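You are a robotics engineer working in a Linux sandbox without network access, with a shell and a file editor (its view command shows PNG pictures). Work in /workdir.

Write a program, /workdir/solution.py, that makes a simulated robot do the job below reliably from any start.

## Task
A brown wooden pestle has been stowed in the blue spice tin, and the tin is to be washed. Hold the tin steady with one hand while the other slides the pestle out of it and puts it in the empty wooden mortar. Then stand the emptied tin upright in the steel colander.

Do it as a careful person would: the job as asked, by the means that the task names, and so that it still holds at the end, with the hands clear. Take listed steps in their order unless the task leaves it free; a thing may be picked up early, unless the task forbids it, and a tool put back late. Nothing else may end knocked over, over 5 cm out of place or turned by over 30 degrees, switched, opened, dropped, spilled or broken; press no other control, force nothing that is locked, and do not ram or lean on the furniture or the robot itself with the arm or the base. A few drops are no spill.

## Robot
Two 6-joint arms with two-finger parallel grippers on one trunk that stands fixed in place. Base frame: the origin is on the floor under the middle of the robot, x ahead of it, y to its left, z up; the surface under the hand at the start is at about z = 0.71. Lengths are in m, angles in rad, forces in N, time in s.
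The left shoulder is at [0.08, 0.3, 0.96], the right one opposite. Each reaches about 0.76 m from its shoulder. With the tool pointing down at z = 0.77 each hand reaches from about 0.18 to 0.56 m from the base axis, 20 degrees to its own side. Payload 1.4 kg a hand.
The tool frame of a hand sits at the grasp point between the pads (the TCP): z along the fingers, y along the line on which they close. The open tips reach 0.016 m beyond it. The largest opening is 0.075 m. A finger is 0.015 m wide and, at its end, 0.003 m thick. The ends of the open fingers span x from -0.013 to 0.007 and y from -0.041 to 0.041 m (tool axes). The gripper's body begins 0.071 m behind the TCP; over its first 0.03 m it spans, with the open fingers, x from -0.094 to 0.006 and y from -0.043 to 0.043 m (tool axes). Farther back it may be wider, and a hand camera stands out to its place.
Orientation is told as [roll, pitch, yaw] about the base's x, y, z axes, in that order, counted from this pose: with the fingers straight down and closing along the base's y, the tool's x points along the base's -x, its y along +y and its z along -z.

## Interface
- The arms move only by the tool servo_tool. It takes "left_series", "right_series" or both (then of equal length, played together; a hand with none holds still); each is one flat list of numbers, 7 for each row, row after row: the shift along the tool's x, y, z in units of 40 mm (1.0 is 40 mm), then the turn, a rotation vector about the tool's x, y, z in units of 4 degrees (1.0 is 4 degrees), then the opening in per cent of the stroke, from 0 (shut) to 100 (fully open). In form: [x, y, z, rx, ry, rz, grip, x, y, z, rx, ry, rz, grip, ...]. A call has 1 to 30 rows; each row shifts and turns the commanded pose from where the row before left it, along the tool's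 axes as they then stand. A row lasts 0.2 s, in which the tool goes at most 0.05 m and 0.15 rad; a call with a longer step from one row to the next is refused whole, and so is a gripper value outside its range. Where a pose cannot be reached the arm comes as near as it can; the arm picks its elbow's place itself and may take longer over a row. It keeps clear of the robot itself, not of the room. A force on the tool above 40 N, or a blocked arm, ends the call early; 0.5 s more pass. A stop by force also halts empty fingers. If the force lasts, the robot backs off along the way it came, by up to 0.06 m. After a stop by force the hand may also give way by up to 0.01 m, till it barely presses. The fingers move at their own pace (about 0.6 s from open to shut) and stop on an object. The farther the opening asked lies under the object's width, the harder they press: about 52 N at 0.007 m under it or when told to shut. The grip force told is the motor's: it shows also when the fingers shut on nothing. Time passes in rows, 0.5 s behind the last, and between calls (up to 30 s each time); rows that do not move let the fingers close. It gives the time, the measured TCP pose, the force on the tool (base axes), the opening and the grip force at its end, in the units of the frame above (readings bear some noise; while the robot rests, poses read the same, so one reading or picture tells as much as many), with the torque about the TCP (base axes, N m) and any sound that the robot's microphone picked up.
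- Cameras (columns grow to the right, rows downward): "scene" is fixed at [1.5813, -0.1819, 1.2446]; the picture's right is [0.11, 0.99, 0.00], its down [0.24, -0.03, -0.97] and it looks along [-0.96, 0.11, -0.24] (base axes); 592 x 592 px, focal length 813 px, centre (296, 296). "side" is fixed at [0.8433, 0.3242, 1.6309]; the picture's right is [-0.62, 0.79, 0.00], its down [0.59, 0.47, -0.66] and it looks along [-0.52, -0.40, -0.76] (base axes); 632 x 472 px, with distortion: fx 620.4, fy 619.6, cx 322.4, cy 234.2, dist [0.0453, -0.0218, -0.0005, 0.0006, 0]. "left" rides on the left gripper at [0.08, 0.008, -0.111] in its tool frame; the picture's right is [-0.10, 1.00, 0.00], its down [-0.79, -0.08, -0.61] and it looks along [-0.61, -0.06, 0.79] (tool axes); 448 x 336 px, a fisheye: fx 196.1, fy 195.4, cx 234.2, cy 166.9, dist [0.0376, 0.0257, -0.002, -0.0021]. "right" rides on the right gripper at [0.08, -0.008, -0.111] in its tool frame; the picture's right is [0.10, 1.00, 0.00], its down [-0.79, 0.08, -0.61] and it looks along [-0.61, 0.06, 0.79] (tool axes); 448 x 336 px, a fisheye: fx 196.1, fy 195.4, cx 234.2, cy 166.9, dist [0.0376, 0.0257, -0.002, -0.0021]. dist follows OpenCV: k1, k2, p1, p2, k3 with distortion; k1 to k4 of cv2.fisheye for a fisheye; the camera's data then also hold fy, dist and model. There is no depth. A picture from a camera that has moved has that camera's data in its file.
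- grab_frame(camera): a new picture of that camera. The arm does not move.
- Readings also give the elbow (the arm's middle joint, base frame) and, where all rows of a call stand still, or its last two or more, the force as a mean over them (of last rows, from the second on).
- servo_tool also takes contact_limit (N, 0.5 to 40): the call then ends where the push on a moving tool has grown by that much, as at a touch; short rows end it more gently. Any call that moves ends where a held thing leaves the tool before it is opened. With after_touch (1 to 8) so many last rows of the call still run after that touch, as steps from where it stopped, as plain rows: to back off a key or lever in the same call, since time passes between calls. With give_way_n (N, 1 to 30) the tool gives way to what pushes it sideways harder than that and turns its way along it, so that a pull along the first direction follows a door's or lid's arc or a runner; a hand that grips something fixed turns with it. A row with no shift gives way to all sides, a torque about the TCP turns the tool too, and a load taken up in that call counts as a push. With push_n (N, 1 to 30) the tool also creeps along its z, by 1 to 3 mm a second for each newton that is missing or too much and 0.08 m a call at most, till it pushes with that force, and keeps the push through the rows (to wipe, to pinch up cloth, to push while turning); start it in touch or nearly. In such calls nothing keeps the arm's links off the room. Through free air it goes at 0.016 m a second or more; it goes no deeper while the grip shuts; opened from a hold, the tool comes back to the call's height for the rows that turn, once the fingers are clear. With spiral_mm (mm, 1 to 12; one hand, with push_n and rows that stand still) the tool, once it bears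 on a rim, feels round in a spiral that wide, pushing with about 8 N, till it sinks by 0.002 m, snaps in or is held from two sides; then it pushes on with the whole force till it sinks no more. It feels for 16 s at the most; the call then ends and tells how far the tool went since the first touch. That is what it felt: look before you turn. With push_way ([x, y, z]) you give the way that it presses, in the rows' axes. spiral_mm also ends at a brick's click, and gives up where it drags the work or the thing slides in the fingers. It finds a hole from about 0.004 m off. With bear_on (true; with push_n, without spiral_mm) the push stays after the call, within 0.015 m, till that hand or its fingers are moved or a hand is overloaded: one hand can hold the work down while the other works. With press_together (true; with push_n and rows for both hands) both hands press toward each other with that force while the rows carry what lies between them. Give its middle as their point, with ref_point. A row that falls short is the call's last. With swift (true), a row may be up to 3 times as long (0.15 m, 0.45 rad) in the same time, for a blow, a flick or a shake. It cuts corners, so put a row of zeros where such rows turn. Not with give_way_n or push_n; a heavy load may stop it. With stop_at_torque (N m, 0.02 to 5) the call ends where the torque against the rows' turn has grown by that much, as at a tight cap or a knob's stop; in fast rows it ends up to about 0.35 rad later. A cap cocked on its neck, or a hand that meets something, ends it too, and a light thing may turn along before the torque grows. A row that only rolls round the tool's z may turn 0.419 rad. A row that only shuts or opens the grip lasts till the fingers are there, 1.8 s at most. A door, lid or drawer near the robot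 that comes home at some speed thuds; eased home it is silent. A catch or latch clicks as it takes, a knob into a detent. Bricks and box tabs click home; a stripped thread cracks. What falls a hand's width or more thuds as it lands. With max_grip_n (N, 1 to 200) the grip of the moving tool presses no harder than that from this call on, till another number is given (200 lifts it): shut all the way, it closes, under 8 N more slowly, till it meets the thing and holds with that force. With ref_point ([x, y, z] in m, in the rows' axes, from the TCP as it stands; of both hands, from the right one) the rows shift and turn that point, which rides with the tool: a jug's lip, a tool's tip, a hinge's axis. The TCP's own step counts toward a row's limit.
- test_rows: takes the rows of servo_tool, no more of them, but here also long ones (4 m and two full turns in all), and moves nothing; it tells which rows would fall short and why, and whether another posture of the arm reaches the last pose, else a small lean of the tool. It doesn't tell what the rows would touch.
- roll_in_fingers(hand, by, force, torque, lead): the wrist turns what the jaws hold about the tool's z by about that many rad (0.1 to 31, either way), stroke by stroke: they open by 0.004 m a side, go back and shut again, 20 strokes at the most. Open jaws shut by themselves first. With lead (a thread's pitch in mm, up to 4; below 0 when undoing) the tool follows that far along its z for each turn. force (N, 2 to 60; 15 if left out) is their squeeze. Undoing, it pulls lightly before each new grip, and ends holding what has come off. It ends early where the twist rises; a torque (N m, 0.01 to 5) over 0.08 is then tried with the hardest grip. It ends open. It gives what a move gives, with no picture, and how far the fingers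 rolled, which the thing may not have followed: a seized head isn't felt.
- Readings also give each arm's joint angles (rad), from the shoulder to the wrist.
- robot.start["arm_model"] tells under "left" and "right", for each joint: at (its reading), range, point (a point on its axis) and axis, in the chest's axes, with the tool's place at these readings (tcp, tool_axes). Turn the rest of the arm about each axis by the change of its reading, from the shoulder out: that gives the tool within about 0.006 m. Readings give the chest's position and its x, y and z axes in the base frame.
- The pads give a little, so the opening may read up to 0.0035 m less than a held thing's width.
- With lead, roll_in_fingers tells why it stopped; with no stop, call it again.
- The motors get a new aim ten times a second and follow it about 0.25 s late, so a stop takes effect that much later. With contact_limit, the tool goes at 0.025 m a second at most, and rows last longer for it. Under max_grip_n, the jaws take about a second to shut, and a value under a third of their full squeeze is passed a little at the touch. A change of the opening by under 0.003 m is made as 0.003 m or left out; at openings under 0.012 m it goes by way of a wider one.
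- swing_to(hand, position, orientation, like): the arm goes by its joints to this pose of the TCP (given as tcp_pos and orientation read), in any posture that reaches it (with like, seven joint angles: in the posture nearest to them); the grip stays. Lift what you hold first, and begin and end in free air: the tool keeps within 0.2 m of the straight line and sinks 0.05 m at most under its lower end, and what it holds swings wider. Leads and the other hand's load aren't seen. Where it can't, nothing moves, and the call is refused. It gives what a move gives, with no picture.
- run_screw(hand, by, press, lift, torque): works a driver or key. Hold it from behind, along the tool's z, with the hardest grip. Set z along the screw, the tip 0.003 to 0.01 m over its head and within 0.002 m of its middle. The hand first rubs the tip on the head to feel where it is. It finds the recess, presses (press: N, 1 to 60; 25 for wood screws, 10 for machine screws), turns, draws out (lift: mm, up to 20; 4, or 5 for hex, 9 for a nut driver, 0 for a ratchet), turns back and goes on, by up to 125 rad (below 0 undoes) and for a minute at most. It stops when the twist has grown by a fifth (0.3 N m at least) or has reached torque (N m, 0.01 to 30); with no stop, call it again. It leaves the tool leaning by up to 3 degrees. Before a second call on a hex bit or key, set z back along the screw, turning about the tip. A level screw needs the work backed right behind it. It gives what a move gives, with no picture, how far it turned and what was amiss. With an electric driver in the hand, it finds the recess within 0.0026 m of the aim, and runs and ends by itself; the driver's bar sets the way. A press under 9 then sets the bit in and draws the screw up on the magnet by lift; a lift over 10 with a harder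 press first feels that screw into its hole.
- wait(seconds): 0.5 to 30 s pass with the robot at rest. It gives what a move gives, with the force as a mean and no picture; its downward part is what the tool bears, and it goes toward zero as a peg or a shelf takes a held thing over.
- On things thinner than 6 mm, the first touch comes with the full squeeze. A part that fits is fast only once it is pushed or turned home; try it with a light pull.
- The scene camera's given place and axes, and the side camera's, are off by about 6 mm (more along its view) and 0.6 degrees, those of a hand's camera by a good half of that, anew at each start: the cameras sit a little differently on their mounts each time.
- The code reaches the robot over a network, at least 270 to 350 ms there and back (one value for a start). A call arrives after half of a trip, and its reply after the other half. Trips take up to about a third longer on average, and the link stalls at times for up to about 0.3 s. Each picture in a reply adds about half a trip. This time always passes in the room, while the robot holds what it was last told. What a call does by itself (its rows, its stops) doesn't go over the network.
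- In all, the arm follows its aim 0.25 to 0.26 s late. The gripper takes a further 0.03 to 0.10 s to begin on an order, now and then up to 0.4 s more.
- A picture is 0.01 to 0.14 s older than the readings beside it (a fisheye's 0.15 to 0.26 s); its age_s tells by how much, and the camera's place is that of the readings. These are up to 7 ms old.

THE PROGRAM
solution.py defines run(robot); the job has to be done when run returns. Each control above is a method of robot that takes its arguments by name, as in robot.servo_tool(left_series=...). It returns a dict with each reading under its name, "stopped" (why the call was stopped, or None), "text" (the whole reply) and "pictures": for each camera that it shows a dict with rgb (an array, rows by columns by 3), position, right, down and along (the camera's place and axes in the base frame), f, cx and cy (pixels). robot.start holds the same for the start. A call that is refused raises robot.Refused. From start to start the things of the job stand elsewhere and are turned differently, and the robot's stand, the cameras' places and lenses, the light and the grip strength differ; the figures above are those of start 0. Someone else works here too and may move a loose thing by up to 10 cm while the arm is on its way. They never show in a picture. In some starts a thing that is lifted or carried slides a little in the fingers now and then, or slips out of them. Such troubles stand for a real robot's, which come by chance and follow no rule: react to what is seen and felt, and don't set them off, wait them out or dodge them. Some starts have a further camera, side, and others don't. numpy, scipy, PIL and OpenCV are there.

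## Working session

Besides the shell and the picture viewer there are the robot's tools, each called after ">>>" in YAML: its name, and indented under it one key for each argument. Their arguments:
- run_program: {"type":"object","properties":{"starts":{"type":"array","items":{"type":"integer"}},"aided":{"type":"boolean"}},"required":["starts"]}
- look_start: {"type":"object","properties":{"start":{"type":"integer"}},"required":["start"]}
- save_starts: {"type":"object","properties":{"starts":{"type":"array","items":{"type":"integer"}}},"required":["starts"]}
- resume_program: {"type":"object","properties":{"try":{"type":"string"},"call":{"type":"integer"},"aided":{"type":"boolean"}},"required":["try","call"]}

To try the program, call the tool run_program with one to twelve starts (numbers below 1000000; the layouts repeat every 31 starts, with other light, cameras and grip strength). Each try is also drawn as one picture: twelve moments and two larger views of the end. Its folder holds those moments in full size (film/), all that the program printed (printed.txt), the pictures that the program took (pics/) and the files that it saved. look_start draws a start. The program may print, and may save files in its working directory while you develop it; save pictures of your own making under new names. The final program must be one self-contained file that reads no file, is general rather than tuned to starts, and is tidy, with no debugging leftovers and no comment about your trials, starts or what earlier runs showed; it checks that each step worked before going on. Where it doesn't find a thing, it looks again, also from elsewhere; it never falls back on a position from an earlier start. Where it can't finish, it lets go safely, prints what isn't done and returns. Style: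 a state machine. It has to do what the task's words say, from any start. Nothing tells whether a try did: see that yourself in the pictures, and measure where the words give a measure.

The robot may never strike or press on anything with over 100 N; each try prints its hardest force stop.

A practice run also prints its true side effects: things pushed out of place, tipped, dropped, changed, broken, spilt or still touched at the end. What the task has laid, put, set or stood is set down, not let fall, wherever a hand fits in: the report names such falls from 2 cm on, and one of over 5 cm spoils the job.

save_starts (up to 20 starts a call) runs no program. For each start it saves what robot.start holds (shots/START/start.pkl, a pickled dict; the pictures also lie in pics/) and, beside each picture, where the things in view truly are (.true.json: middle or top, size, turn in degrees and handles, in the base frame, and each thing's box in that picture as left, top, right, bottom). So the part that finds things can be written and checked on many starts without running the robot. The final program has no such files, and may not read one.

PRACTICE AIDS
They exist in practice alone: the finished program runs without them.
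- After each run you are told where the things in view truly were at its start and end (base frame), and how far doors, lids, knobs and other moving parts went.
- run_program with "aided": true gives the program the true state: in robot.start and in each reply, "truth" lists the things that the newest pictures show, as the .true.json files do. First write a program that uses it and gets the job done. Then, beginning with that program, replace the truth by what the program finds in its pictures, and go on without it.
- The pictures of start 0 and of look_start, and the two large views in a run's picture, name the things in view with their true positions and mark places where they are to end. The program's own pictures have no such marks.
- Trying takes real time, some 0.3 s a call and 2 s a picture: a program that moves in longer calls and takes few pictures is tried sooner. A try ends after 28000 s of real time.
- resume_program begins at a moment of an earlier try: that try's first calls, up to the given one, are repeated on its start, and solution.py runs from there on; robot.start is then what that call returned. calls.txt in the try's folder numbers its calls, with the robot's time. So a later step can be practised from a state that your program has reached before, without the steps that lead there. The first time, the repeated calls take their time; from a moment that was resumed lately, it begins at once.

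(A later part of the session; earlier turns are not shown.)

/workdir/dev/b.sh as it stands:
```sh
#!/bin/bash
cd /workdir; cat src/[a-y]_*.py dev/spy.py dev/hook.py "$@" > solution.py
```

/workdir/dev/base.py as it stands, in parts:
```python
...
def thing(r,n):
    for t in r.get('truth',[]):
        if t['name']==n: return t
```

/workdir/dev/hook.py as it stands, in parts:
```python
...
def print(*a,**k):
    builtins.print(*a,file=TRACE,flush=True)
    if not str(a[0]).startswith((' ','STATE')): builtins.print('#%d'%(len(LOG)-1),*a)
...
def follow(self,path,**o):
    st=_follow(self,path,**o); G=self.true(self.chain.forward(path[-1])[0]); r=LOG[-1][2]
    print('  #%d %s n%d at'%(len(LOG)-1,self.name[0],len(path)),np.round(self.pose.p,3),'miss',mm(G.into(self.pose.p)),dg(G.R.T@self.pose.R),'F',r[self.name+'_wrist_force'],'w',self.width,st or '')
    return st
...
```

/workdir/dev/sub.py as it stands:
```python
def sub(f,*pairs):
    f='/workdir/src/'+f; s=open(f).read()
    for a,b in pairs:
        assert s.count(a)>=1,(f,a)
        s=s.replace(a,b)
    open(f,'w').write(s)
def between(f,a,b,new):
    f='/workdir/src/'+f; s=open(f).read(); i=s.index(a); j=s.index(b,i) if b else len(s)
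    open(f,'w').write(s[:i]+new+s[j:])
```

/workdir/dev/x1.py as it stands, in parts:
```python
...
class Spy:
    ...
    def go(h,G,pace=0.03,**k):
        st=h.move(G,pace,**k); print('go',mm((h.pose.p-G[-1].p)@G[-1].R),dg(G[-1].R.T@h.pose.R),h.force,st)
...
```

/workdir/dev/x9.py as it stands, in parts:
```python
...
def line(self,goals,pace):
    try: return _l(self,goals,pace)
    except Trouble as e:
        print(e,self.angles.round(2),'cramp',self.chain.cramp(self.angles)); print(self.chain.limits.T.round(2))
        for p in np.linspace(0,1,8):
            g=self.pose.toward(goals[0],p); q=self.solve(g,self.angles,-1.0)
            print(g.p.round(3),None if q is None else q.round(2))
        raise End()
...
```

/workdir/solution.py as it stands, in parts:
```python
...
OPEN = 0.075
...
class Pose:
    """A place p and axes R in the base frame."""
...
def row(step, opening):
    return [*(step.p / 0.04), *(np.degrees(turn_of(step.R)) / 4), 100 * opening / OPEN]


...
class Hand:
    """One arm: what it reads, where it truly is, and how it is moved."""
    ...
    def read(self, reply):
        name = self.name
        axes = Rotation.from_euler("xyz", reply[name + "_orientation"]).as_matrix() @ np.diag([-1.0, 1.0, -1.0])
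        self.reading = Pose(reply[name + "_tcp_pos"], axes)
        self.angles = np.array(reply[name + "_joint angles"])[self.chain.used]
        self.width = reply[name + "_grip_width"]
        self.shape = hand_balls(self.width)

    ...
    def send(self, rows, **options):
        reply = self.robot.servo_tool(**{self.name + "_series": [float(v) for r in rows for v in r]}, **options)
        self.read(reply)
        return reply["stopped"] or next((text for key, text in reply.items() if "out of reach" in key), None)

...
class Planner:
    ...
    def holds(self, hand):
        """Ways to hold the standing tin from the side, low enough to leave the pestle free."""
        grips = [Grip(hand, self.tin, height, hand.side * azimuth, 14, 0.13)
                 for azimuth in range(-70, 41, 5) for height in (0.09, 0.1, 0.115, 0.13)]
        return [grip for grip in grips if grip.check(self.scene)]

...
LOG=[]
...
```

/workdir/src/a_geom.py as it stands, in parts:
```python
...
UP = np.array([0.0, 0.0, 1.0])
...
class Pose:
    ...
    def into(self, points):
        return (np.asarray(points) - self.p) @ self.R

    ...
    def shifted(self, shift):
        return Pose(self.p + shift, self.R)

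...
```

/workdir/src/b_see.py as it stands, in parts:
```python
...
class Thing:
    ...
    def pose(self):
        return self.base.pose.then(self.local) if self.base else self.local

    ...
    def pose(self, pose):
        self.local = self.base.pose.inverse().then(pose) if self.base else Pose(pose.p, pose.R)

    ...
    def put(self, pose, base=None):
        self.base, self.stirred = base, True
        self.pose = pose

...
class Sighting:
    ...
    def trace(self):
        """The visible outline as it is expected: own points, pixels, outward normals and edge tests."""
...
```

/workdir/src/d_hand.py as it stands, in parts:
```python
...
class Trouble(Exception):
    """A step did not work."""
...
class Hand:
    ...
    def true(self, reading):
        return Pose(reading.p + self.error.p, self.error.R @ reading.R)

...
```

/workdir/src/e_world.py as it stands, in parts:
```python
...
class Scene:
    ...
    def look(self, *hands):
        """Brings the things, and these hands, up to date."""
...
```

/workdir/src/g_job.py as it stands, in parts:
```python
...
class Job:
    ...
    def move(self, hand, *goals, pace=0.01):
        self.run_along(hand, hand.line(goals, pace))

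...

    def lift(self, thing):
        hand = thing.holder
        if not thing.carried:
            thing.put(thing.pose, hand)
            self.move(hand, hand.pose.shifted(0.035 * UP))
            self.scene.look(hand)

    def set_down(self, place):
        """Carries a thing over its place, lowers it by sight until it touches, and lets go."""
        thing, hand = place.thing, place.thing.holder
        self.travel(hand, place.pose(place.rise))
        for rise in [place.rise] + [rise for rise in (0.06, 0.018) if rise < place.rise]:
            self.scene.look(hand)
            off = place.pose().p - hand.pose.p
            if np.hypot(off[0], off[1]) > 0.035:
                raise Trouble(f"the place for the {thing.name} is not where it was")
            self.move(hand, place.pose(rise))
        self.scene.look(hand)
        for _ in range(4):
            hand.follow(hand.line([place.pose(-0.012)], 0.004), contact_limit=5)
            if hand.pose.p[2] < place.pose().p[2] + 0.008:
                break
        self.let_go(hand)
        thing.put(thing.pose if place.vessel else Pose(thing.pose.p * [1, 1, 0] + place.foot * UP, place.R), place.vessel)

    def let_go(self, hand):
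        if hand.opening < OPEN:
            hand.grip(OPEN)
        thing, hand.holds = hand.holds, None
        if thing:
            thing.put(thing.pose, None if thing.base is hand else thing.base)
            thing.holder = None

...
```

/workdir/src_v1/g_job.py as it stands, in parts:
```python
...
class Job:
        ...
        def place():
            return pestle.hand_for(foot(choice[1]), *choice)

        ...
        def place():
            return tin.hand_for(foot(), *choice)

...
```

```bash
cd /workdir; for s in 013_start28 013_start24 013_start7; do echo $s; cut -c1-330 runs/$s/trace.txt | sed -n '/STATE take_tin/,$p' | sed -E 's/mor [^|]*\| //; s/\| pes [^l]*l\[/l[/' | sed -n '2p;/took/,$p' | head -22; done
```

```text
013_start28
  #86 l n6 at [ 0.532 -0.118  0.81 ] miss [ 0.6 -1.3 -1.3] [ 0.1 -0.2 -0. ] F [4.2, -5.2, -2.4] w 0.075 
 took 0.0664 32.9
  #108 l n4 at [ 0.581 -0.1    0.86 ] miss [14.3  1.9  4.8] [-0.4  2.   0.6] F [-1.8, 0.5, -5.3] w 0.0664 
  #111 look col 0.31 e[-3, -13, -2] | tin 0.59 e[-4, -10, 0] t3/2 ih[-4, 2, 129] l[-4, -6, -7][1.9, 1.2, -0.6]
STATE place_tin #111 cpu 26
 place tin [0.    0.    0.022] az -20 lean 0 cost 0.24
  #113 l n33 at [0.458 0.162 0.981] miss [ 5.7 -0.2  0.5] [ 0.5 -0.3 -0.6] F [0.3, -0.1, 1.9] w 0.0656 
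  #116 look col 0.58 e[-2, -11, -2] | tin 0.44 e[-4, -8, 22] t2/2 ih[-3, 1, 141] l[-4, -7, -12][-0.5, 0.8, -0.7]
  #117 l n3 at [0.461 0.162 0.998] miss [ 1.   0.  -0.7] [-0.5  0.  -0.3] F [-6.0, 3.2, -4.6] w 0.0656 
  #120 look col 0.56 e[-2, -12, -2] | tin 0.62 e[-2, -11, -2] t0/1 ih[-4, 1, 165] l[-4, -7, -12][-0.6, 0.5, -0.5]
  #121 l n5 at [0.463 0.16  0.961] miss [-3.8 -1.  -1.3] [ 0.1 -0.  -0.1] F [-0.6, -0.3, 1.7] w 0.0656 
  #124 look col 0.56 e[-2, -11, -2] | tin 0.78 e[-2, -10, -10] t0/1 ih[-3, 1, 173] l[-3, -5, -11][-0.5, 0.7, -0.4]
  #125 l n4 at [0.463 0.162 0.923] miss [-0.5 -0.2  0.8] [-0.   0.1  0. ] F [1.7, -0.5, 1.4] w 0.0656 
  #128 look col 0.56 e[-2, -11, -2] | tin 0.79 e[-2, -10, -10] t0/1 ih[-4, 1, 173] l[-4, -6, -11][-0.5, 0.5, -0.4]
  #129 l n8 at [0.465 0.162 0.895] miss [-3.1  0.9  0.7] [-0.1 -0.7  0.1] F [1.4, -0.4, 1.8] w 0.0656 
  #131 l n6 at [0.429 0.176 0.937] miss [-7.8  0.3 -1. ] [-0.1 -1.7 -0.2] F [3.6, -0.9, -0.3] w 0.075 
  #132 l n9 at [0.297 0.318 1.046] miss [ 3.6 -2.9  2.9] [ 0.4  1.  -0.2] F [-3.2, -3.1, -5.2] w 0.075 
STATE survey #132 cpu 30
  #136 look col 0.69 e[-2, -11, -2] | tin 0.66 e[-2, -12, -9] t1/0 l[0, -12, -12][-1.7, 0.4, -0.2] r[0, -11, -1][-0.6, -2.0, 3.8]
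STATE finish #136 cpu 31
Done: the pestle is in the mortar and the tin stands in the colander.
013_start24
  #95 l n6 at [ 0.54  -0.006  0.807] miss [9.8 2.7 0.7] [-0.   0.7  0.3] F [4.2, -1.9, -2.9] w 0.0749 
 took 0.0675 32.8
  #117 l n4 at [0.598 0.001 0.871] miss [3.7 0.2 2.8] [ 0.1  0.5 -0. ] F [1.9, -1.4, -1.9] w 0.0663 
  #120 look col 0.55 e[5, -4, -2] | tin 0.69 e[6, 0, 1] t0/0 ih[2, -1, 156] l[1, -6, 3][-0.1, -1.7, 2.4]
STATE place_tin #120 cpu 29
 place tin [0.    0.    0.022] az 0 lean 0 cost 0.01
  #122 l n31 at [0.441 0.3   1.012] miss [ 2.8  2.1 -2. ] [ 0.   0.3 -0.4] F [3.0, -0.5, 1.0] w 0.0663 
  #125 look col 0.50 e[5, -4, -2] | tin 0.76 e[3, -4, -6] t1/1 ih[1, -1, 161] l[1, -5, 4][-0.2, -1.3, 2.7]
  #126 l n1 at [0.442 0.296 1.016] miss [ 2.5 -2.3  0.7] [0.1 0.4 0.1] F [3.9, 0.7, 1.5] w 0.0663 
  #129 look col 0.50 e[5, -4, -2] | tin 0.77 e[3, -4, -7] t0/1 ih[1, -1, 161] l[1, -4, 4][-0.3, -1.4, 2.8]
  #130 l n7 at [0.445 0.297 0.952] miss [-0.6 -0.5  2.2] [0.2 0.5 0.1] F [0.2, 0.5, 1.3] w 0.0663 
  #133 look col 0.50 e[5, -3, -2] | tin 0.79 e[3, -4, -7] t0/0 ih[1, -1, 161] l[1, -4, 3][-0.4, -1.5, 2.8]
  #134 l n4 at [0.443 0.296 0.912] miss [-0.8 -2.3 -0.7] [ 0.2 -0.3  0.1] F [0.0, 0.5, 2.0] w 0.0663 
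  #137 look col 0.57 e[5, -4, -2] | tin 0.72 e[3, -3, -9] t2/1 ih[1, -1, 161] l[0, -3, 1][-0.3, -2.8, 2.5]
  #138 l n8 at [0.447 0.296 0.883] miss [-3.8 -2.1  0.7] [ 0.2 -0.7 -0.1] F [-0.3, 1.5, 4.7] w 0.0663 
  #140 l n6 at [0.409 0.299 0.926] miss [-5.6  2.7 -1.8] [-0.5 -1.6 -0.3] F [5.3, -0.6, -0.2] w 0.0749 
  #141 l n8 at [0.301 0.319 1.044] miss [ 2.  -1.   6.2] [0.6 1.4 0.4] F [-3.6, -2.6, -5.2] w 0.0749 
STATE survey #141 cpu 32
  #145 look col 0.64 e[4, -4, -2] | tin 0.65 e[2, -5, -7] t1/0 l[5, -2, -6][0.7, -2.4, 1.6] r[11, 0, -3][-0.1, 0.4, 1.3]
STATE finish #145 cpu 33
Done: the pestle is in the mortar and the tin stands in the colander.
013_start7
  #106 l n6 at [0.575 0.016 0.802] miss [ 9.4 -3.   0.1] [0.5 1.  0. ] F [6.9, -4.2, -5.3] w 0.0751 
 took 0.0702 37.8
  #128 l n4 at [0.627 0.009 0.86 ] miss [12.2 -0.1  6.3] [ 0.2  1.7 -0.1] F [-4.1, 1.8, -2.2] w 0.0716 
  #131 look col 0.52 e[1, 0, -2] | tin 0.72 e[0, 2, 1] t1/0 ih[-7, 4, 145] l[3, 6, -3][1.5, 1.9, 0.1]
STATE place_tin #131 cpu 47
 place tin [0.    0.    0.022] az 0 lean 0 cost 0.03
  #133 l n37 at [0.49  0.332 1.008] miss [-3.4  2.2 -4.6] [ 0.6 -0.4 -1. ] F [3.5, 1.7, 1.3] w 0.0661 
  #136 look col 0.43 e[1, -1, -2] | tin 0.80 e[2, 2, -1] t3/3 ih[-9, 5, 150] l[4, 3, -2][-0.4, 3.7, 0.3]
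  #137 l n2 at [0.49  0.328 1.004] miss [ 1.7 -1.9  1.9] [-0.3 -0.2  0.1] F [5.2, 1.3, 2.3] w 0.0661 
  #140 look col 0.44 e[1, -1, -2] | tin 0.80 e[2, 2, -1] t0/1 ih[-9, 5, 150] l[5, 3, -2][-0.8, 3.8, 0.2]
  #141 l n7 at [0.49  0.33  0.938] miss [2.8 0.3 3.1] [ 0.4  0.5 -0.2] F [-0.2, -0.6, 0.0] w 0.0661 
  #144 look col 0.53 e[1, 0, -2] | tin 0.77 e[1, 1, -8] t1/1 ih[-9, 4, 150] l[3, 0, -8][-0.4, 2.1, 0.4]
  #145 l n4 at [0.491 0.329 0.9  ] miss [-0.9 -1.5  0.9] [ 0.2 -0.1  0.2] F [-0.3, -1.5, 1.4] w 0.0661 
  #148 look col 0.53 e[1, 0, -2] | tin 0.72 e[1, 0, -9] t1/0 ih[-9, 5, 150] l[2, -1, -9][-0.4, 1.1, 0.3]
  #149 l n8 at [0.49  0.33  0.873] miss [-2.6 -0.6 -1.6] [ 0.2 -0.3  0.1] F [-2.0, -0.8, 1.5] w 0.0661 
  #151 l n6 at [0.456 0.331 0.917] miss [-9.2  0.3 -0. ] [-0.4 -1.9 -0.1] F [3.5, -0.8, 0.3] w 0.0751 
  #152 l n10 at [0.298 0.32  1.051] miss [ 1.2 -0.6 -1.1] [-0.1  0.1  0. ] F [1.1, 0.0, 0.2] w 0.0751 
STATE survey #152 cpu 50
  #156 look col 0.63 e[0, 0, -2] | tin 0.70 e[0, 0, -7] t1/0 l[5, 1, -6][-0.7, 1.0, -0.0] r[11, 11, -17][0.8, 3.0, 4.9]
STATE finish #156 cpu 52
Done: the pestle is in the mortar and the tin stands in the colander.
```

```bash
cd /workdir/dev; cat > slides.py <<'EOF'
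import re,sys,glob
for f in sorted(glob.glob('../runs/%s_*/trace.txt'%sys.argv[1])):
    out=[]
    for l in open(f):
        if l.startswith(' take'):
            w=l.split(); out.append('| %s h%d p%s:'%(w[1][:3],float(w[4])*1000,w[8]))
        for m in re.finditer(r'(tin|pes) [\d.]+ e\[(-?\d+), (-?\d+), (-?\d+)\] t(\d+)/(\d+) ih\[(-?\d+), (-?\d+), (-?\d+)\]',l):
            out.append(m[9])
    print(f.split('/')[2],' '.join(out))
EOF
python slides.py '01[023]'
```

```text
010_start11 | tin h90 p14: | pes h204 p40: 208
010_start12 | tin h90 p14: | pes h204 p45: 211 210 210 210 210 | tin h125 p45: 132 132 141 141
010_start13 | tin h90 p14: | pes h204 p45: 207 205 205 209 207
010_start14 | tin h90 p14: | pes h204 p40: 211 214 215 215 214 | tin h125 p45: 125 125 134 134
010_start17 | tin h90 p14: | pes h204 p45: 210 214 214 214 213 | tin h125 p45:
010_start2 | tin h90 p14: | pes h204 p30: 206
010_start3 | tin h90 p14: | pes h204 p35: 208 208 209 212 210 | tin h133 p35: 153 163 163 163
010_start4 | tin h90 p14: | pes h204 p45:
010_start5 | tin h90 p14: | pes h204 p40: 209 209 212 212 212
010_start6 | tin h90 p14: | pes h198 p45: 203 206 206 206 205 | tin h125 p45: 127 127 128 127
010_start7 | tin h90 p14: | pes h204 p45:
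010_start9 | tin h90 p14: | pes h204 p35:
012_start11 | tin h90 p14: | pes h204 p45: 211 211 211 211 211 211 | tin h125 p45: 153 163 162 164 164
012_start13 | tin h90 p14: | pes h204 p45: 209 209 208 208 208 207 | tin h125 p45: 132 132 132 132 132
012_start16 | tin h130 p14: 130 0 130 4 130 3 130 4 | tin h90 p14: | pes h204 p45: 213 212 211 210 210 210 | tin h125 p45: 128 129 129 129 129
012_start17 | tin h90 p14: | pes h204 p45: 208 209 208 208 208 208 | tin h125 p45: 130 130 130 130 130
012_start2 | tin h90 p14: | pes h204 p45: 210 210 209 209 209 209 | tin h125 p45: 130 130 130 140 140
012_start21 | tin h90 p14: | pes h204 p45: 214 214 213 213 214 214 88 88 89 89 | tin h125 p45: 128 135 135 138 138
012_start22 | tin h90 p14: | pes h204 p45: 208 207 210 210 210 210 | tin h140 p30: 142 143 143 143 143
012_start4 | tin h90 p14: | pes h204 p45: 210 210 209 209 210 210 209 207 207 206 206 | tin h125 p45: 126 127 127 127 127
012_start5 | tin h90 p14: | pes h204 p45: 212 211 215 215 215 215 | tin h125 p45: 130
012_start7 | tin h90 p14: | pes h204 p25: 203 204 205 205 206 206 | tin h125 p45: | tin h125 p45: 126 124 124 133 133
012_start8 | tin h90 p14: | pes h204 p45: | pes h204 p35: 206 206 207 207 207 206 | tin h140 p30: 141 141 141 141 141
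012_start9 | tin h90 p14: | pes h204 p35: 210 210 210 209 208 208 208 | tin h140 p30: 142 142 142 142 142
013_start18 | tin h90 p14: | pes h192 p30: 192 191 192 192 192 | tin h125 p45: 129 129 129 129 130
013_start20 | tin h90 p14: | pes h204 p45: 212 212 217 217 216 216 | tin h125 p45: 130 127 127 133 135
013_start23 | tin h90 p14: | pes h204 p45: 214 214 212 217 217 217 | tin h125 p45: 128 127 127 131 129
013_start24 | tin h90 p14: | pes h204 p45: 208 208 207 207 207 207 | tin h125 p45: 156 161 161 161 161
013_start25 | tin h100 p14: | pes h192 p25: 180 180 182 183 183 183 | tin h125 p45: 127 126 126 127 127
013_start26 | tin h90 p14: | pes h204 p45: 208 208 207 207 207 207 | tin h128 p40: 131 131 131 131 131
013_start27 | tin h90 p14: | pes h204 p45: 207 207 206 206 207 206 | tin h125 p45: 129 129 129 129 129
013_start28 | tin h90 p14: | pes h204 p45: 207 207 206 209 209 209 | tin h128 p40: 129 141 165 173 173
013_start29 | tin h90 p14: | pes h204 p45: 210 210 211 211 209 211 | tin h128 p40: 133 133 133 133 133
013_start30 | tin h90 p14: | pes h204 p45: 210 210 214 214 214 213 | tin h125 p45: 129 128 128 129 130
013_start5 | tin h90 p14: | pes h204 p40: 211 207 214 209 214 214 | tin h125 p45: 130 129 129 130 130
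013_start7 | tin h90 p14: | pes h204 p45: | pes h204 p40: 210 206 205 205 205 205 | tin h125 p45: 145 150 150 150 150
```

```bash
cd /workdir/dev; cat sub.py; cat > e1.py <<'EOF'
from sub import *
between('g_job.py','    def lift(self, thing):','    def set_down(self, place):','''    def lift(self, thing):
        """Lifts a thing a little. If it slides in the fingers meanwhile, it is put back."""
        hand = thing.holder
        if thing.carried:
            return
        before, gripped_at = thing.pose, thing.pose.into(hand.pose.p)
        thing.put(before, hand)
        self.move(hand, hand.pose.shifted(0.035 * UP))
        self.scene.look(hand)
        if np.linalg.norm(thing.pose.into(hand.pose.p) - gripped_at) > 0.015 and before.tilt < 10:
            self.touch_down(hand, hand.pose.shifted((before.p[2] - thing.pose.p[2]) * UP))
            thing.put(before)
            raise Trouble(f"the {thing.name} slid in the fingers")

    def touch_down(self, hand, pose):
        """Lowers what a hand carries until it touches, with the hand at about this pose, and lets go."""
        for _ in range(4):
            hand.follow(hand.line([pose.shifted(-0.012 * UP)], 0.004), contact_limit=5)
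            if hand.pose.p[2] < pose.p[2] + 0.008:
                break
        self.let_go(hand)

''')
sub('g_job.py','''        for _ in range(4):
            hand.follow(hand.line([place.pose(-0.012)], 0.004), contact_limit=5)
            if hand.pose.p[2] < place.pose().p[2] + 0.008:
                break
        self.let_go(hand)
        thing.put(''','''        self.touch_down(hand, place.pose())
        thing.put(''')
EOF
python e1.py; sed -n '/def lift/,/def let_go/p' ../src/g_job.py
python - <<'EOF'
import json
T={}
for s in range(31):
    for cam in ('scene','side'):
        d=json.load(open(f'/workdir/shots/{s}/pics/000_{cam}.true.json'))
        d=d if isinstance(d,list) else d.get('things',d)
        for x in d:
            if x['name']=='wooden mortar': T[s]=[round(v,3) for v in x['centre'][:2]]
print(T)
open('/workdir/dev/layouts.txt','w').write('LAYOUTS=%r\n'%T)
EOF
```

```text
def sub(f,*pairs):
    f='/workdir/src/'+f; s=open(f).read()
    for a,b in pairs:
        assert s.count(a)>=1,(f,a)
        s=s.replace(a,b)
    open(f,'w').write(s)
def between(f,a,b,new):
    f='/workdir/src/'+f; s=open(f).read(); i=s.index(a); j=s.index(b,i) if b else len(s)
    open(f,'w').write(s[:i]+new+s[j:])
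    def lift(self, thing):
        """Lifts a thing a little. If it slides in the fingers meanwhile, it is put back."""
        hand = thing.holder
        if thing.carried:
            return
        before, gripped_at = thing.pose, thing.pose.into(hand.pose.p)
        thing.put(before, hand)
        self.move(hand, hand.pose.shifted(0.035 * UP))
        self.scene.look(hand)
        if np.linalg.norm(thing.pose.into(hand.pose.p) - gripped_at) > 0.015 and before.tilt < 10:
            self.touch_down(hand, hand.pose.shifted((before.p[2] - thing.pose.p[2]) * UP))
            thing.put(before)
            raise Trouble(f"the {thing.name} slid in the fingers")

    def touch_down(self, hand, pose):
        """Lowers what a hand carries until it touches, with the hand at about this pose, and lets go."""
        for _ in range(4):
            hand.follow(hand.line([pose.shifted(-0.012 * UP)], 0.004), contact_limit=5)
            if hand.pose.p[2] < pose.p[2] + 0.008:
                break
        self.let_go(hand)

    def set_down(self, place):
        """Carries a thing over its place, lowers it by sight until it touches, and lets go."""
        thing, hand = place.thing, place.thing.holder
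        self.travel(hand, place.pose(place.rise))
        for rise in [place.rise] + [rise for rise in (0.06, 0.018) if rise < place.rise]:
            self.scene.look(hand)
            off = place.pose().p - hand.pose.p
            if np.hypot(off[0], off[1]) > 0.035:
                raise Trouble(f"the place for the {thing.name} is not where it was")
            self.move(hand, place.pose(rise))
        self.scene.look(hand)
        for _ in range(4):
            hand.follow(hand.line([place.pose(-0.012)], 0.004), contact_limit=5)
            if hand.pose.p[2] < place.pose().p[2] + 0.008:
                break
        self.let_go(hand)
        thing.put(thing.pose if place.vessel else Pose(thing.pose.p * [1, 1, 0] + place.foot * UP, place.R), place.vessel)

    def let_go(self, hand):
{0: [0.514, -0.242], 1: [0.611, -0.189], 2: [0.63, -0.314], 3: [0.591, -0.285], 4: [0.601, -0.299], 5: [0.613, -0.217], 6: [0.506, -0.252], 7: [0.492, -0.195], 8: [0.511, -0.277], 9: [0.723, -0.307], 10: [0.517, -0.148], 11: [0.586, -0.261], 12: [0.657, -0.336], 13: [0.561, -0.197], 14: [0.479, -0.184], 15: [0.528, -0.134], 16: [0.586, -0.385], 17: [0.456, -0.205], 18: [0.625, -0.352], 19: [0.508, -0.176], 20: [0.629, -0.225], 21: [0.503, -0.36], 22: [0.694, -0.398], 23: [0.511, -0.283], 24: [0.567, -0.228], 25: [0.598, -0.224], 26: [0.55, -0.307], 27: [0.556, -0.252], 28: [0.643, -0.349], 29: [0.62, -0.209], 30: [0.654, -0.189]}Traceback (most recent call last):
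  File "/workdir/dev/e1.py", line 25, in <module>
    sub('g_job.py','''        for _ in range(4):
    ~~~^^^^^^^^^^^^^^^^^^^^^^^^^^^^^^^^^^^^^^^^^
                hand.follow(hand.line([place.pose(-0.012)], 0.004), contact_limit=5)
                ^^^^^^^^^^^^^^^^^^^^^^^^^^^^^^^^^^^^^^^^^^^^^^^^^^^^^^^^^^^^^^^^^^^^
    ...<3 lines>...
            thing.put(''','''        self.touch_down(hand, place.pose())
            ^^^^^^^^^^^^^^^^^^^^^^^^^^^^^^^^^^^^^^^^^^^^^^^^^^^^^^^^^^^^
            thing.put(''')
            ^^^^^^^^^^^^^^
  File "/workdir/dev/sub.py", line 3, in sub
    for a,b in pairs:
        ^^^
ValueError: too many values to unpack (expected 2)
```

```bash
cd /workdir/dev; cat > e1.py <<'EOF'
from sub import *
sub('g_job.py',('''        for _ in range(4):
            hand.follow(hand.line([place.pose(-0.012)], 0.004), contact_limit=5)
            if hand.pose.p[2] < place.pose().p[2] + 0.008:
                break
        self.let_go(hand)
        thing.put(''','''        self.touch_down(hand, place.pose())
        thing.put('''))
EOF
python e1.py
cat > inject.py <<'EOF'

# development only: let the thing fall at a chosen moment
STATE=['']
for _n in ('draw_pestle','place_pestle','place_tin','take_tin','bring_tin','fetch_pestle','recover','survey'):
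    def _w(n,f):
        def g(self):
            STATE[0]=n; return f(self)
        g.__name__=n; setattr(Job,n,g)
    _w(_n,getattr(Job,_n))
def layout():
    c=[x for x in LOG[0][2]['truth'] if x['name']=='wooden mortar'][0]['centre']
    return min(LAYOUTS,key=lambda k:np.hypot(LAYOUTS[k][0]-c[0],LAYOUTS[k][1]-c[1]))
_follow2=Hand.follow
def follow2(self,path,**o):
    inj=INJECT.get(layout())
    if inj and inj[0]==STATE[0] and self.holds and self.holds.carried and len(path)>8:
        INJECT.pop(layout()); n=max(1,int(len(path)*inj[1]))
        st=_follow2(self,path[:n],**o)
        if st: return st
        self.send([row(Pose(np.zeros(3)),min(OPEN,self.width+0.012))]*2); self.send([row(Pose(np.zeros(3)),0.0)]*3)
        print('injected',inj,np.round(self.holds.pose.p,3),self.width); return 'the held thing left the tool'
    return _follow2(self,path,**o)
Hand.follow=follow2
EOF
cat > inj1.py <<'EOF'
INJECT={0:('place_tin',.2),1:('place_tin',.4),2:('place_tin',.55),3:('place_tin',.7),5:('place_tin',.85),6:('place_tin',1.0),
10:('draw_pestle',.5),12:('draw_pestle',1.0),13:('place_pestle',.25),14:('place_pestle',.5),15:('place_pestle',.75),19:('place_pestle',1.0)}
EOF
cd ..; bash dev/b.sh dev/layouts.txt dev/inject.py dev/inj1.py; python -c "import ast;ast.parse(open('solution.py').read())"
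```

```text
(no output)
```

>>> run_program:
  starts: [0,1,2,3,5,6,10,12,13,14,15,19]
  aided: true

```text
start 0: the program ran to its end; ended at 234 s after 177 calls; force stops 0; side effects: none; picture: runs/014_start0/film.png
truly, at the start (base frame, m): anise tin middle [0.54, -0.045, 0.79], turned -90.0 degrees; wooden pestle middle [0.54, -0.045, 0.826], turned -90.0 degrees; wooden mortar middle [0.514, -0.242, 0.761], turned 46.0 degrees; colander middle [0.443, 0.179, 0.772], turned -178.0 degrees; tin lid middle [0.42, -0.445, 0.72], turned -90.0 degrees; jar lid middle [0.765, -0.287, 0.785], turned -20.0 degrees; bottle cap middle [0.774, -0.387, 0.902], turned -90.0 degrees; sugar jar middle [0.764, -0.287, 0.746], turned -20.0 degrees; jar lid middle [0.769, -0.198, 0.785], turned -80.0 degrees; fish sauce bottle middle [0.774, -0.387, 0.81], turned -90.0 degrees; salt jar middle [0.769, -0.197, 0.746], turned -80.0 degrees; wind guard middle [0.45, -0.715, 0.809], turned -90.0 degrees; clay pot middle [0.445, -0.735, 0.844], turned -115.0 degrees
truly, at the end (base frame, m): anise tin middle [0.444, 0.177, 0.812], turned -64.0 degrees; wooden pestle middle [0.5, -0.274, 0.818], turned -102.0 degrees; wooden mortar middle [0.514, -0.242, 0.761], turned 46.0 degrees; colander middle [0.443, 0.179, 0.772], turned -178.0 degrees; tin lid middle [0.42, -0.445, 0.72], turned -90.0 degrees
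#84 not found: colander
#120 injected ('place_tin', 0.2) [ 0.54  -0.034  0.849] 0.0
#120 place_tin: the tin slipped out of the left hand
#177 Done: the pestle is in the mortar and the tin stands in the colander.

start 1: the program ran to its end; ended at 184 s after 134 calls; force stops 0; side effects: caddy tipped; caddy was dropped, not set down; picture: runs/014_start1/film.png
truly, at the start (base frame, m): anise tin middle [0.674, 0.0, 0.79], turned -90.0 degrees; wooden pestle middle [0.674, 0.0, 0.826], turned -90.0 degrees; wooden mortar middle [0.611, -0.189, 0.761], turned 62.0 degrees; colander middle [0.511, 0.244, 0.772], turned -99.0 degrees; tin lid middle [0.554, -0.4, 0.72], turned -90.0 degrees; wind guard middle [0.5, -0.715, 0.809], turned -90.0 degrees; clay pot middle [0.495, -0.735, 0.844], turned -115.0 degrees
truly, at the end (base frame, m): anise tin middle [0.779, 0.031, 0.745], turned -116.0 degrees; wooden pestle middle [0.603, -0.224, 0.818], turned -124.0 degrees; wooden mortar middle [0.611, -0.189, 0.761], turned 62.0 degrees; colander middle [0.511, 0.244, 0.772], turned -99.0 degrees; tin lid middle [0.554, -0.4, 0.72], turned -90.0 degrees
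truly, parts that move: cartridge cover turns from 0 (shut) to 100 (open) degrees: -0 at the start, -0 to -0 on the way, -0 at the end
#115 injected ('place_tin', 0.4) [0.64  0.09  0.918] 0.0
#115 place_tin: the tin slipped out of the left hand
#122 bring_tin: no hand can get at the tin
#126 bring_tin: no hand can get at the tin
#130 bring_tin: no hand can get at the tin
#134 Not done: the tin does not stand in the colander.

start 2: the program ran to its end; ended at 187 s after 140 calls; force stops 0; side effects: caddy tipped; caddy was dropped, not set down; picture: runs/014_start2/film.png
truly, at the start (base frame, m): anise tin middle [0.59, -0.062, 0.79], turned -90.0 degrees; wooden pestle middle [0.59, -0.062, 0.826], turned -90.0 degrees; wooden mortar middle [0.63, -0.314, 0.761], turned -4.0 degrees; colander middle [0.486, 0.251, 0.772], turned -161.0 degrees
truly, at the end (base frame, m): anise tin middle [0.608, 0.037, 0.745], turned -160.0 degrees; wooden pestle middle [0.598, -0.329, 0.818], turned -94.0 degrees; wooden mortar middle [0.63, -0.314, 0.761], turned -4.0 degrees; colander middle [0.486, 0.251, 0.772], turned -161.0 degrees; tin lid middle [0.47, -0.462, 0.72], turned -90.0 degrees
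#121 injected ('place_tin', 0.55) [0.546 0.147 0.952] 0.0
#121 place_tin: the tin slipped out of the left hand
#128 bring_tin: no hand can get at the tin
#132 bring_tin: no hand can get at the tin
#136 bring_tin: no hand can get at the tin
#140 Not done: the tin does not stand in the colander.

start 3: the program ran to its end; ended at 306 s after 219 calls; force stops 0; side effects: caddy was dropped, not set down; picture: runs/014_start3/film.png
truly, at the start (base frame, m): anise tin middle [0.662, -0.05, 0.79], turned -90.0 degrees; wooden pestle middle [0.662, -0.05, 0.826], turned -90.0 degrees; wooden mortar middle [0.591, -0.285, 0.761], turned 0.0 degrees; colander middle [0.622, 0.18, 0.772], turned -90.0 degrees; tin lid middle [0.542, -0.45, 0.72], turned -90.0 degrees
truly, at the end (base frame, m): anise tin middle [0.621, 0.181, 0.812], turned -79.0 degrees; wooden pestle middle [0.578, -0.329, 0.829], turned -132.0 degrees; wooden mortar middle [0.591, -0.285, 0.761], turned 0.0 degrees; colander middle [0.622, 0.179, 0.772], turned -91.0 degrees; tin lid middle [0.542, -0.45, 0.72], turned -90.0 degrees
truly, parts that move: cartridge cover turns from 0 (shut) to 100 (open) degrees: -0 at the start, -0 to -0 on the way, -0 at the end
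#114 injected ('place_tin', 0.7) [0.626 0.16  0.991] 0.0
#114 place_tin: the tin slipped out of the left hand
#219 Done: the pestle is in the mortar and the tin stands in the colander.

start 5: the program ran to its end; ended at 338 s after 260 calls; force stops 0; side effects: caddy was dropped, not set down; picture: runs/014_start5/film.png
truly, at the start (base frame, m): anise tin middle [0.63, 0.0, 0.79], turned -90.0 degrees; wooden pestle middle [0.63, 0.0, 0.826], turned -90.0 degrees; wooden mortar middle [0.613, -0.217, 0.761], turned 99.0 degrees; colander middle [0.488, 0.232, 0.772], turned 2.0 degrees; tin lid middle [0.51, -0.4, 0.72], turned -90.0 degrees; wind guard middle [0.5, -0.715, 0.809], turned -90.0 degrees; clay pot middle [0.495, -0.735, 0.844], turned -115.0 degrees
truly, at the end (base frame, m): anise tin middle [0.491, 0.229, 0.812], turned -3.0 degrees; wooden pestle middle [0.578, -0.213, 0.818], turned -141.0 degrees; wooden mortar middle [0.613, -0.217, 0.761], turned 99.0 degrees; colander middle [0.488, 0.232, 0.772], turned 2.0 degrees; tin lid middle [0.51, -0.4, 0.72], turned -90.0 degrees
#123 injected ('place_tin', 0.85) [0.497 0.223 0.943] 0.0
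#123 place_tin: the tin slipped out of the left hand
#204 take_tin: the tin slid in the fingers
#260 Done: the pestle is in the mortar and the tin stands in the colander.

start 6: the program ran to its end; ended at 307 s after 227 calls; force stops 0; side effects: none; picture: runs/014_start6/film.png
truly, at the start (base frame, m): anise tin middle [0.54, -0.093, 0.79], turned -90.0 degrees; wooden pestle middle [0.54, -0.093, 0.826], turned -90.0 degrees; wooden mortar middle [0.506, -0.252, 0.761], turned 2.0 degrees; colander middle [0.452, 0.215, 0.772], turned -68.0 degrees
truly, at the end (base frame, m): anise tin middle [0.459, 0.211, 0.812], turned 145.0 degrees; wooden pestle middle [0.485, -0.28, 0.817], turned -108.0 degrees; wooden mortar middle [0.506, -0.253, 0.761], turned 2.0 degrees; colander middle [0.452, 0.215, 0.772], turned -68.0 degrees; tin lid middle [0.42, -0.493, 0.72], turned -90.0 degrees
#121 injected ('place_tin', 1.0) [0.451 0.201 0.858] 0.0
#121 place_tin: the tin slipped out of the left hand
#227 Done: the pestle is in the mortar and the tin stands in the colander.

start 10: the program ran to its end; ended at 208 s after 166 calls; force stops 0; side effects: none; picture: runs/014_start10/film.png
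truly, at the start (base frame, m): anise tin middle [0.554, 0.0, 0.79], turned -90.0 degrees; wooden pestle middle [0.554, 0.0, 0.826], turned -90.0 degrees; wooden mortar middle [0.517, -0.148, 0.761], turned 11.0 degrees; colander middle [0.514, 0.23, 0.772], turned -90.0 degrees; tin lid middle [0.434, -0.4, 0.72], turned -90.0 degrees; bottle cap middle [0.788, -0.342, 0.902], turned -90.0 degrees; jar lid middle [0.779, -0.242, 0.785], turned -20.0 degrees; fish sauce bottle middle [0.788, -0.342, 0.81], turned -90.0 degrees; sugar jar middle [0.778, -0.242, 0.746], turned -20.0 degrees; jar lid middle [0.783, -0.153, 0.785], turned -80.0 degrees; wind guard middle [0.5, -0.715, 0.809], turned -90.0 degrees; salt jar middle [0.783, -0.152, 0.746], turned -80.0 degrees; clay pot middle [0.495, -0.735, 0.844], turned -115.0 degrees
truly, at the end (base frame, m): anise tin middle [0.518, 0.229, 0.812], turned -81.0 degrees; wooden pestle middle [0.512, -0.182, 0.818], turned -155.0 degrees; wooden mortar middle [0.517, -0.148, 0.761], turned 11.0 degrees; colander middle [0.514, 0.23, 0.772], turned -90.0 degrees; tin lid middle [0.434, -0.4, 0.72], turned -90.0 degrees
#54 injected ('draw_pestle', 0.5) [ 0.556 -0.003  0.805] 0.0
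#54 draw_pestle: the pestle slipped out of the right hand
#166 Done: the pestle is in the mortar and the tin stands in the colander.

start 12: the program ran to its end; ended at 290 s after 208 calls; force stops 0; side effects: none; picture: runs/014_start12/film.png
truly, at the start (base frame, m): anise tin middle [0.609, 0.0, 0.79], turned -90.0 degrees; wooden pestle middle [0.609, 0.0, 0.826], turned -90.0 degrees; wooden mortar middle [0.657, -0.336, 0.761], turned -45.0 degrees; colander middle [0.544, 0.359, 0.772], turned -91.0 degrees; tin lid middle [0.489, -0.4, 0.72], turned -90.0 degrees; bottle cap middle [0.843, -0.342, 0.902], turned -90.0 degrees
truly, at the end (base frame, m): anise tin middle [0.543, 0.362, 0.812], turned -54.0 degrees; wooden pestle middle [0.669, -0.302, 0.818], turned -176.0 degrees; wooden mortar middle [0.657, -0.336, 0.761], turned -45.0 degrees; colander middle [0.544, 0.359, 0.772], turned -91.0 degrees; tin lid middle [0.489, -0.4, 0.72], turned -90.0 degrees
#54 injected ('draw_pestle', 1.0) [ 0.604 -0.002  0.905] 0.0
#54 draw_pestle: the pestle slipped out of the right hand
#65 grip_pestle: the right hand cannot get at the pestle
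#208 Done: the pestle is in the mortar and the tin stands in the colander.

start 13: the program ran to its end; ended at 230 s after 174 calls; force stops 0; side effects: none; picture: runs/014_start13/film.png
truly, at the start (base frame, m): anise tin middle [0.591, 0.0, 0.79], turned -90.0 degrees; wooden pestle middle [0.591, 0.0, 0.826], turned -90.0 degrees; wooden mortar middle [0.561, -0.197, 0.761], turned 0.0 degrees; colander middle [0.472, 0.251, 0.772], turned -170.0 degrees; tin lid middle [0.471, -0.4, 0.72], turned -90.0 degrees; wind guard middle [0.45, -0.715, 0.809], turned -90.0 degrees; bottle cap middle [0.825, -0.342, 0.902], turned -90.0 degrees; jar lid middle [0.816, -0.242, 0.785], turned -20.0 degrees; clay pot middle [0.445, -0.735, 0.844], turned -115.0 degrees; fish sauce bottle middle [0.825, -0.342, 0.81], turned -90.0 degrees; sugar jar middle [0.815, -0.242, 0.746], turned -20.0 degrees
truly, at the end (base frame, m): anise tin middle [0.471, 0.252, 0.812], turned -79.0 degrees; wooden pestle middle [0.556, -0.232, 0.818], turned -179.0 degrees; wooden mortar middle [0.561, -0.197, 0.761], turned 0.0 degrees; colander middle [0.472, 0.251, 0.772], turned -170.0 degrees; tin lid middle [0.471, -0.4, 0.72], turned -90.0 degrees
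#62 injected ('place_pestle', 0.25) [ 0.598 -0.004  1.033] 0.0
#62 place_pestle: the pestle slipped out of the right hand
#174 Done: the pestle is in the mortar and the tin stands in the colander.

start 14: the program ran to its end; ended at 179 s after 125 calls; force stops 0; side effects: pestle on the floor; picture: runs/014_start14/film.png
truly, at the start (base frame, m): anise tin middle [0.507, 0.0, 0.79], turned -90.0 degrees; wooden pestle middle [0.507, 0.0, 0.826], turned -90.0 degrees; wooden mortar middle [0.479, -0.184, 0.761], turned 140.0 degrees; colander middle [0.467, 0.23, 0.772], turned -90.0 degrees; tin lid middle [0.387, -0.4, 0.72], turned -90.0 degrees; bottle cap middle [0.741, -0.342, 0.902], turned -90.0 degrees; jar lid middle [0.732, -0.242, 0.785], turned -20.0 degrees; fish sauce bottle middle [0.741, -0.342, 0.81], turned -90.0 degrees; sugar jar middle [0.731, -0.242, 0.746], turned -20.0 degrees; jar lid middle [0.736, -0.153, 0.785], turned -80.0 degrees; salt jar middle [0.736, -0.152, 0.746], turned -80.0 degrees; wind guard middle [0.5, -0.715, 0.809], turned -90.0 degrees; clay pot middle [0.495, -0.735, 0.844], turned -115.0 degrees
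truly, at the end (base frame, m): anise tin middle [0.462, 0.234, 0.812], turned -77.0 degrees; wooden pestle middle [0.062, -1.36, 0.023], turned 147.0 degrees; wooden mortar middle [0.481, -0.188, 0.761], turned 145.0 degrees; colander middle [0.467, 0.23, 0.772], turned -90.0 degrees; tin lid middle [0.387, -0.4, 0.72], turned -90.0 degrees
#66 injected ('place_pestle', 0.5) [ 0.52  -0.075  1.023] 0.0
#66 place_pestle: the pestle slipped out of the right hand
#125 Done: the pestle is in the mortar and the tin stands in the colander.

start 15: the program ran to its end; ended at 237 s after 134 calls; force stops 1, the hardest at 44 N; side effects: none; picture: runs/014_start15/film.png
truly, at the start (base frame, m): anise tin middle [0.453, 0.05, 0.79], turned -90.0 degrees; wooden pestle middle [0.453, 0.05, 0.826], turned -90.0 degrees; wooden mortar middle [0.528, -0.134, 0.761], turned -178.0 degrees; colander middle [0.395, 0.267, 0.772], turned 90.0 degrees; tin lid middle [0.333, -0.35, 0.72], turned -90.0 degrees; bottle cap middle [0.687, -0.292, 0.902], turned -90.0 degrees; fish sauce bottle middle [0.687, -0.292, 0.81], turned -90.0 degrees; jar lid middle [0.678, -0.192, 0.785], turned -20.0 degrees; sugar jar middle [0.677, -0.192, 0.746], turned -20.0 degrees; jar lid middle [0.682, -0.103, 0.785], turned -80.0 degrees; salt jar middle [0.682, -0.102, 0.746], turned -80.0 degrees; wind guard middle [0.45, -0.665, 0.809], turned -90.0 degrees; clay pot middle [0.445, -0.685, 0.844], turned -115.0 degrees; gas stove middle [0.449, -0.713, 0.76], turned -90.0 degrees
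truly, at the end (base frame, m): anise tin middle [0.454, 0.051, 0.79], turned -90.0 degrees; wooden pestle middle [0.609, -0.487, 0.733], turned -75.0 degrees; wooden mortar middle [0.528, -0.134, 0.761], turned -178.0 degrees; colander middle [0.395, 0.267, 0.772], turned 90.0 degrees; tin lid middle [0.333, -0.35, 0.72], turned -90.0 degrees; bottle cap middle [0.687, -0.292, 0.902], turned -90.0 degrees; wind guard middle [0.47, -0.663, 0.808], turned -90.0 degrees; clay pot middle [0.474, -0.683, 0.844], turned -107.0 degrees; fish sauce bottle middle [0.687, -0.292, 0.81], turned -90.0 degrees; jar lid middle [0.678, -0.192, 0.785], turned -20.0 degrees; gas stove middle [0.449, -0.714, 0.76], turned -90.0 degrees
truly, parts that move: cartridge lock slides from 0 (shut) to 42 (open) mm: 2.8 at the start, 2.8 to 3.9 on the way, 3.9 at the end; gas knob turns from 0 (shut) to 100 (open) degrees: 0 at the start, 0 to 0 on the way, 0 at the end; cartridge cover turns from 0 (shut) to 100 (open) degrees: -0 at the start, -0 to -0 on the way, -0 at the end
#62 injected ('place_pestle', 0.75) [ 0.543 -0.103  0.979] 0.0
#62 place_pestle: the pestle slipped out of the right hand
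#74 fetch_pestle: the right hand was stopped: it did not get there
#76 recover: the right hand was stopped: it did not get there
#86 fetch_pestle: the right hand was stopped: it did not get there
#88 recover: the right hand was stopped: it did not get there
#107 fetch_pestle: the right hand was stopped: it did not get there
#109 recover: the right hand was stopped: it did not get there
#120 fetch_pestle: the right hand was stopped: stopped in row 6 (right hand): the force on the tool passed its limit at 44 N (the readings are from after the stop); the commanded pose is now the measured one
#132 fetch_pestle: the right hand was stopped: it did not get there
#134 the right hand stays where it is: the right hand was stopped: it did not get there
#134 Not done: the pestle is not in the mortar.
#134 Not done: the tin does not stand in the colander.

start 19: the program ran to its end; ended at 270 s after 138 calls; force stops 0; side effects: pestle on the floor; picture: runs/014_start19/film.png
truly, at the start (base frame, m): anise tin middle [0.476, 0.0, 0.79], turned -90.0 degrees; wooden pestle middle [0.476, 0.0, 0.826], turned -90.0 degrees; wooden mortar middle [0.508, -0.176, 0.761], turned 17.0 degrees; colander middle [0.436, 0.23, 0.772], turned -90.0 degrees; tin lid middle [0.356, -0.4, 0.72], turned -90.0 degrees; bottle cap middle [0.71, -0.342, 0.902], turned -90.0 degrees; jar lid middle [0.701, -0.242, 0.785], turned -20.0 degrees; fish sauce bottle middle [0.71, -0.342, 0.81], turned -90.0 degrees; sugar jar middle [0.7, -0.242, 0.746], turned -20.0 degrees; jar lid middle [0.705, -0.153, 0.785], turned -80.0 degrees; salt jar middle [0.705, -0.152, 0.746], turned -80.0 degrees; wind guard middle [0.45, -0.715, 0.809], turned -90.0 degrees; clay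 pot middle [0.445, -0.735, 0.844], turned -115.0 degrees
truly, at the end (base frame, m): anise tin middle [0.469, 0.008, 0.79], turned -89.0 degrees; wooden mortar middle [0.508, -0.176, 0.761], turned 17.0 degrees; colander middle [0.436, 0.23, 0.772], turned -90.0 degrees; tin lid middle [0.356, -0.4, 0.72], turned -90.0 degrees
#59 injected ('place_pestle', 1.0) [ 0.531 -0.152  0.855] 0.0
#59 place_pestle: the pestle slipped out of the right hand
#66 not found: pestle
#72 not found: pestle
#107 take_tin: the tin slid in the fingers
#114 fetch_pestle: the right hand cannot get at the pestle
#118 fetch_pestle: the right hand cannot get at the pestle
#122 fetch_pestle: the right hand cannot get at the pestle
#126 fetch_pestle: the right hand cannot get at the pestle
#130 fetch_pestle: the right hand cannot get at the pestle
#134 fetch_pestle: the right hand cannot get at the pestle
#138 fetch_pestle: the right hand cannot get at the pestle
#138 Not done: the pestle is not in the mortar.
#138 Not done: the tin does not stand in the colander.
```

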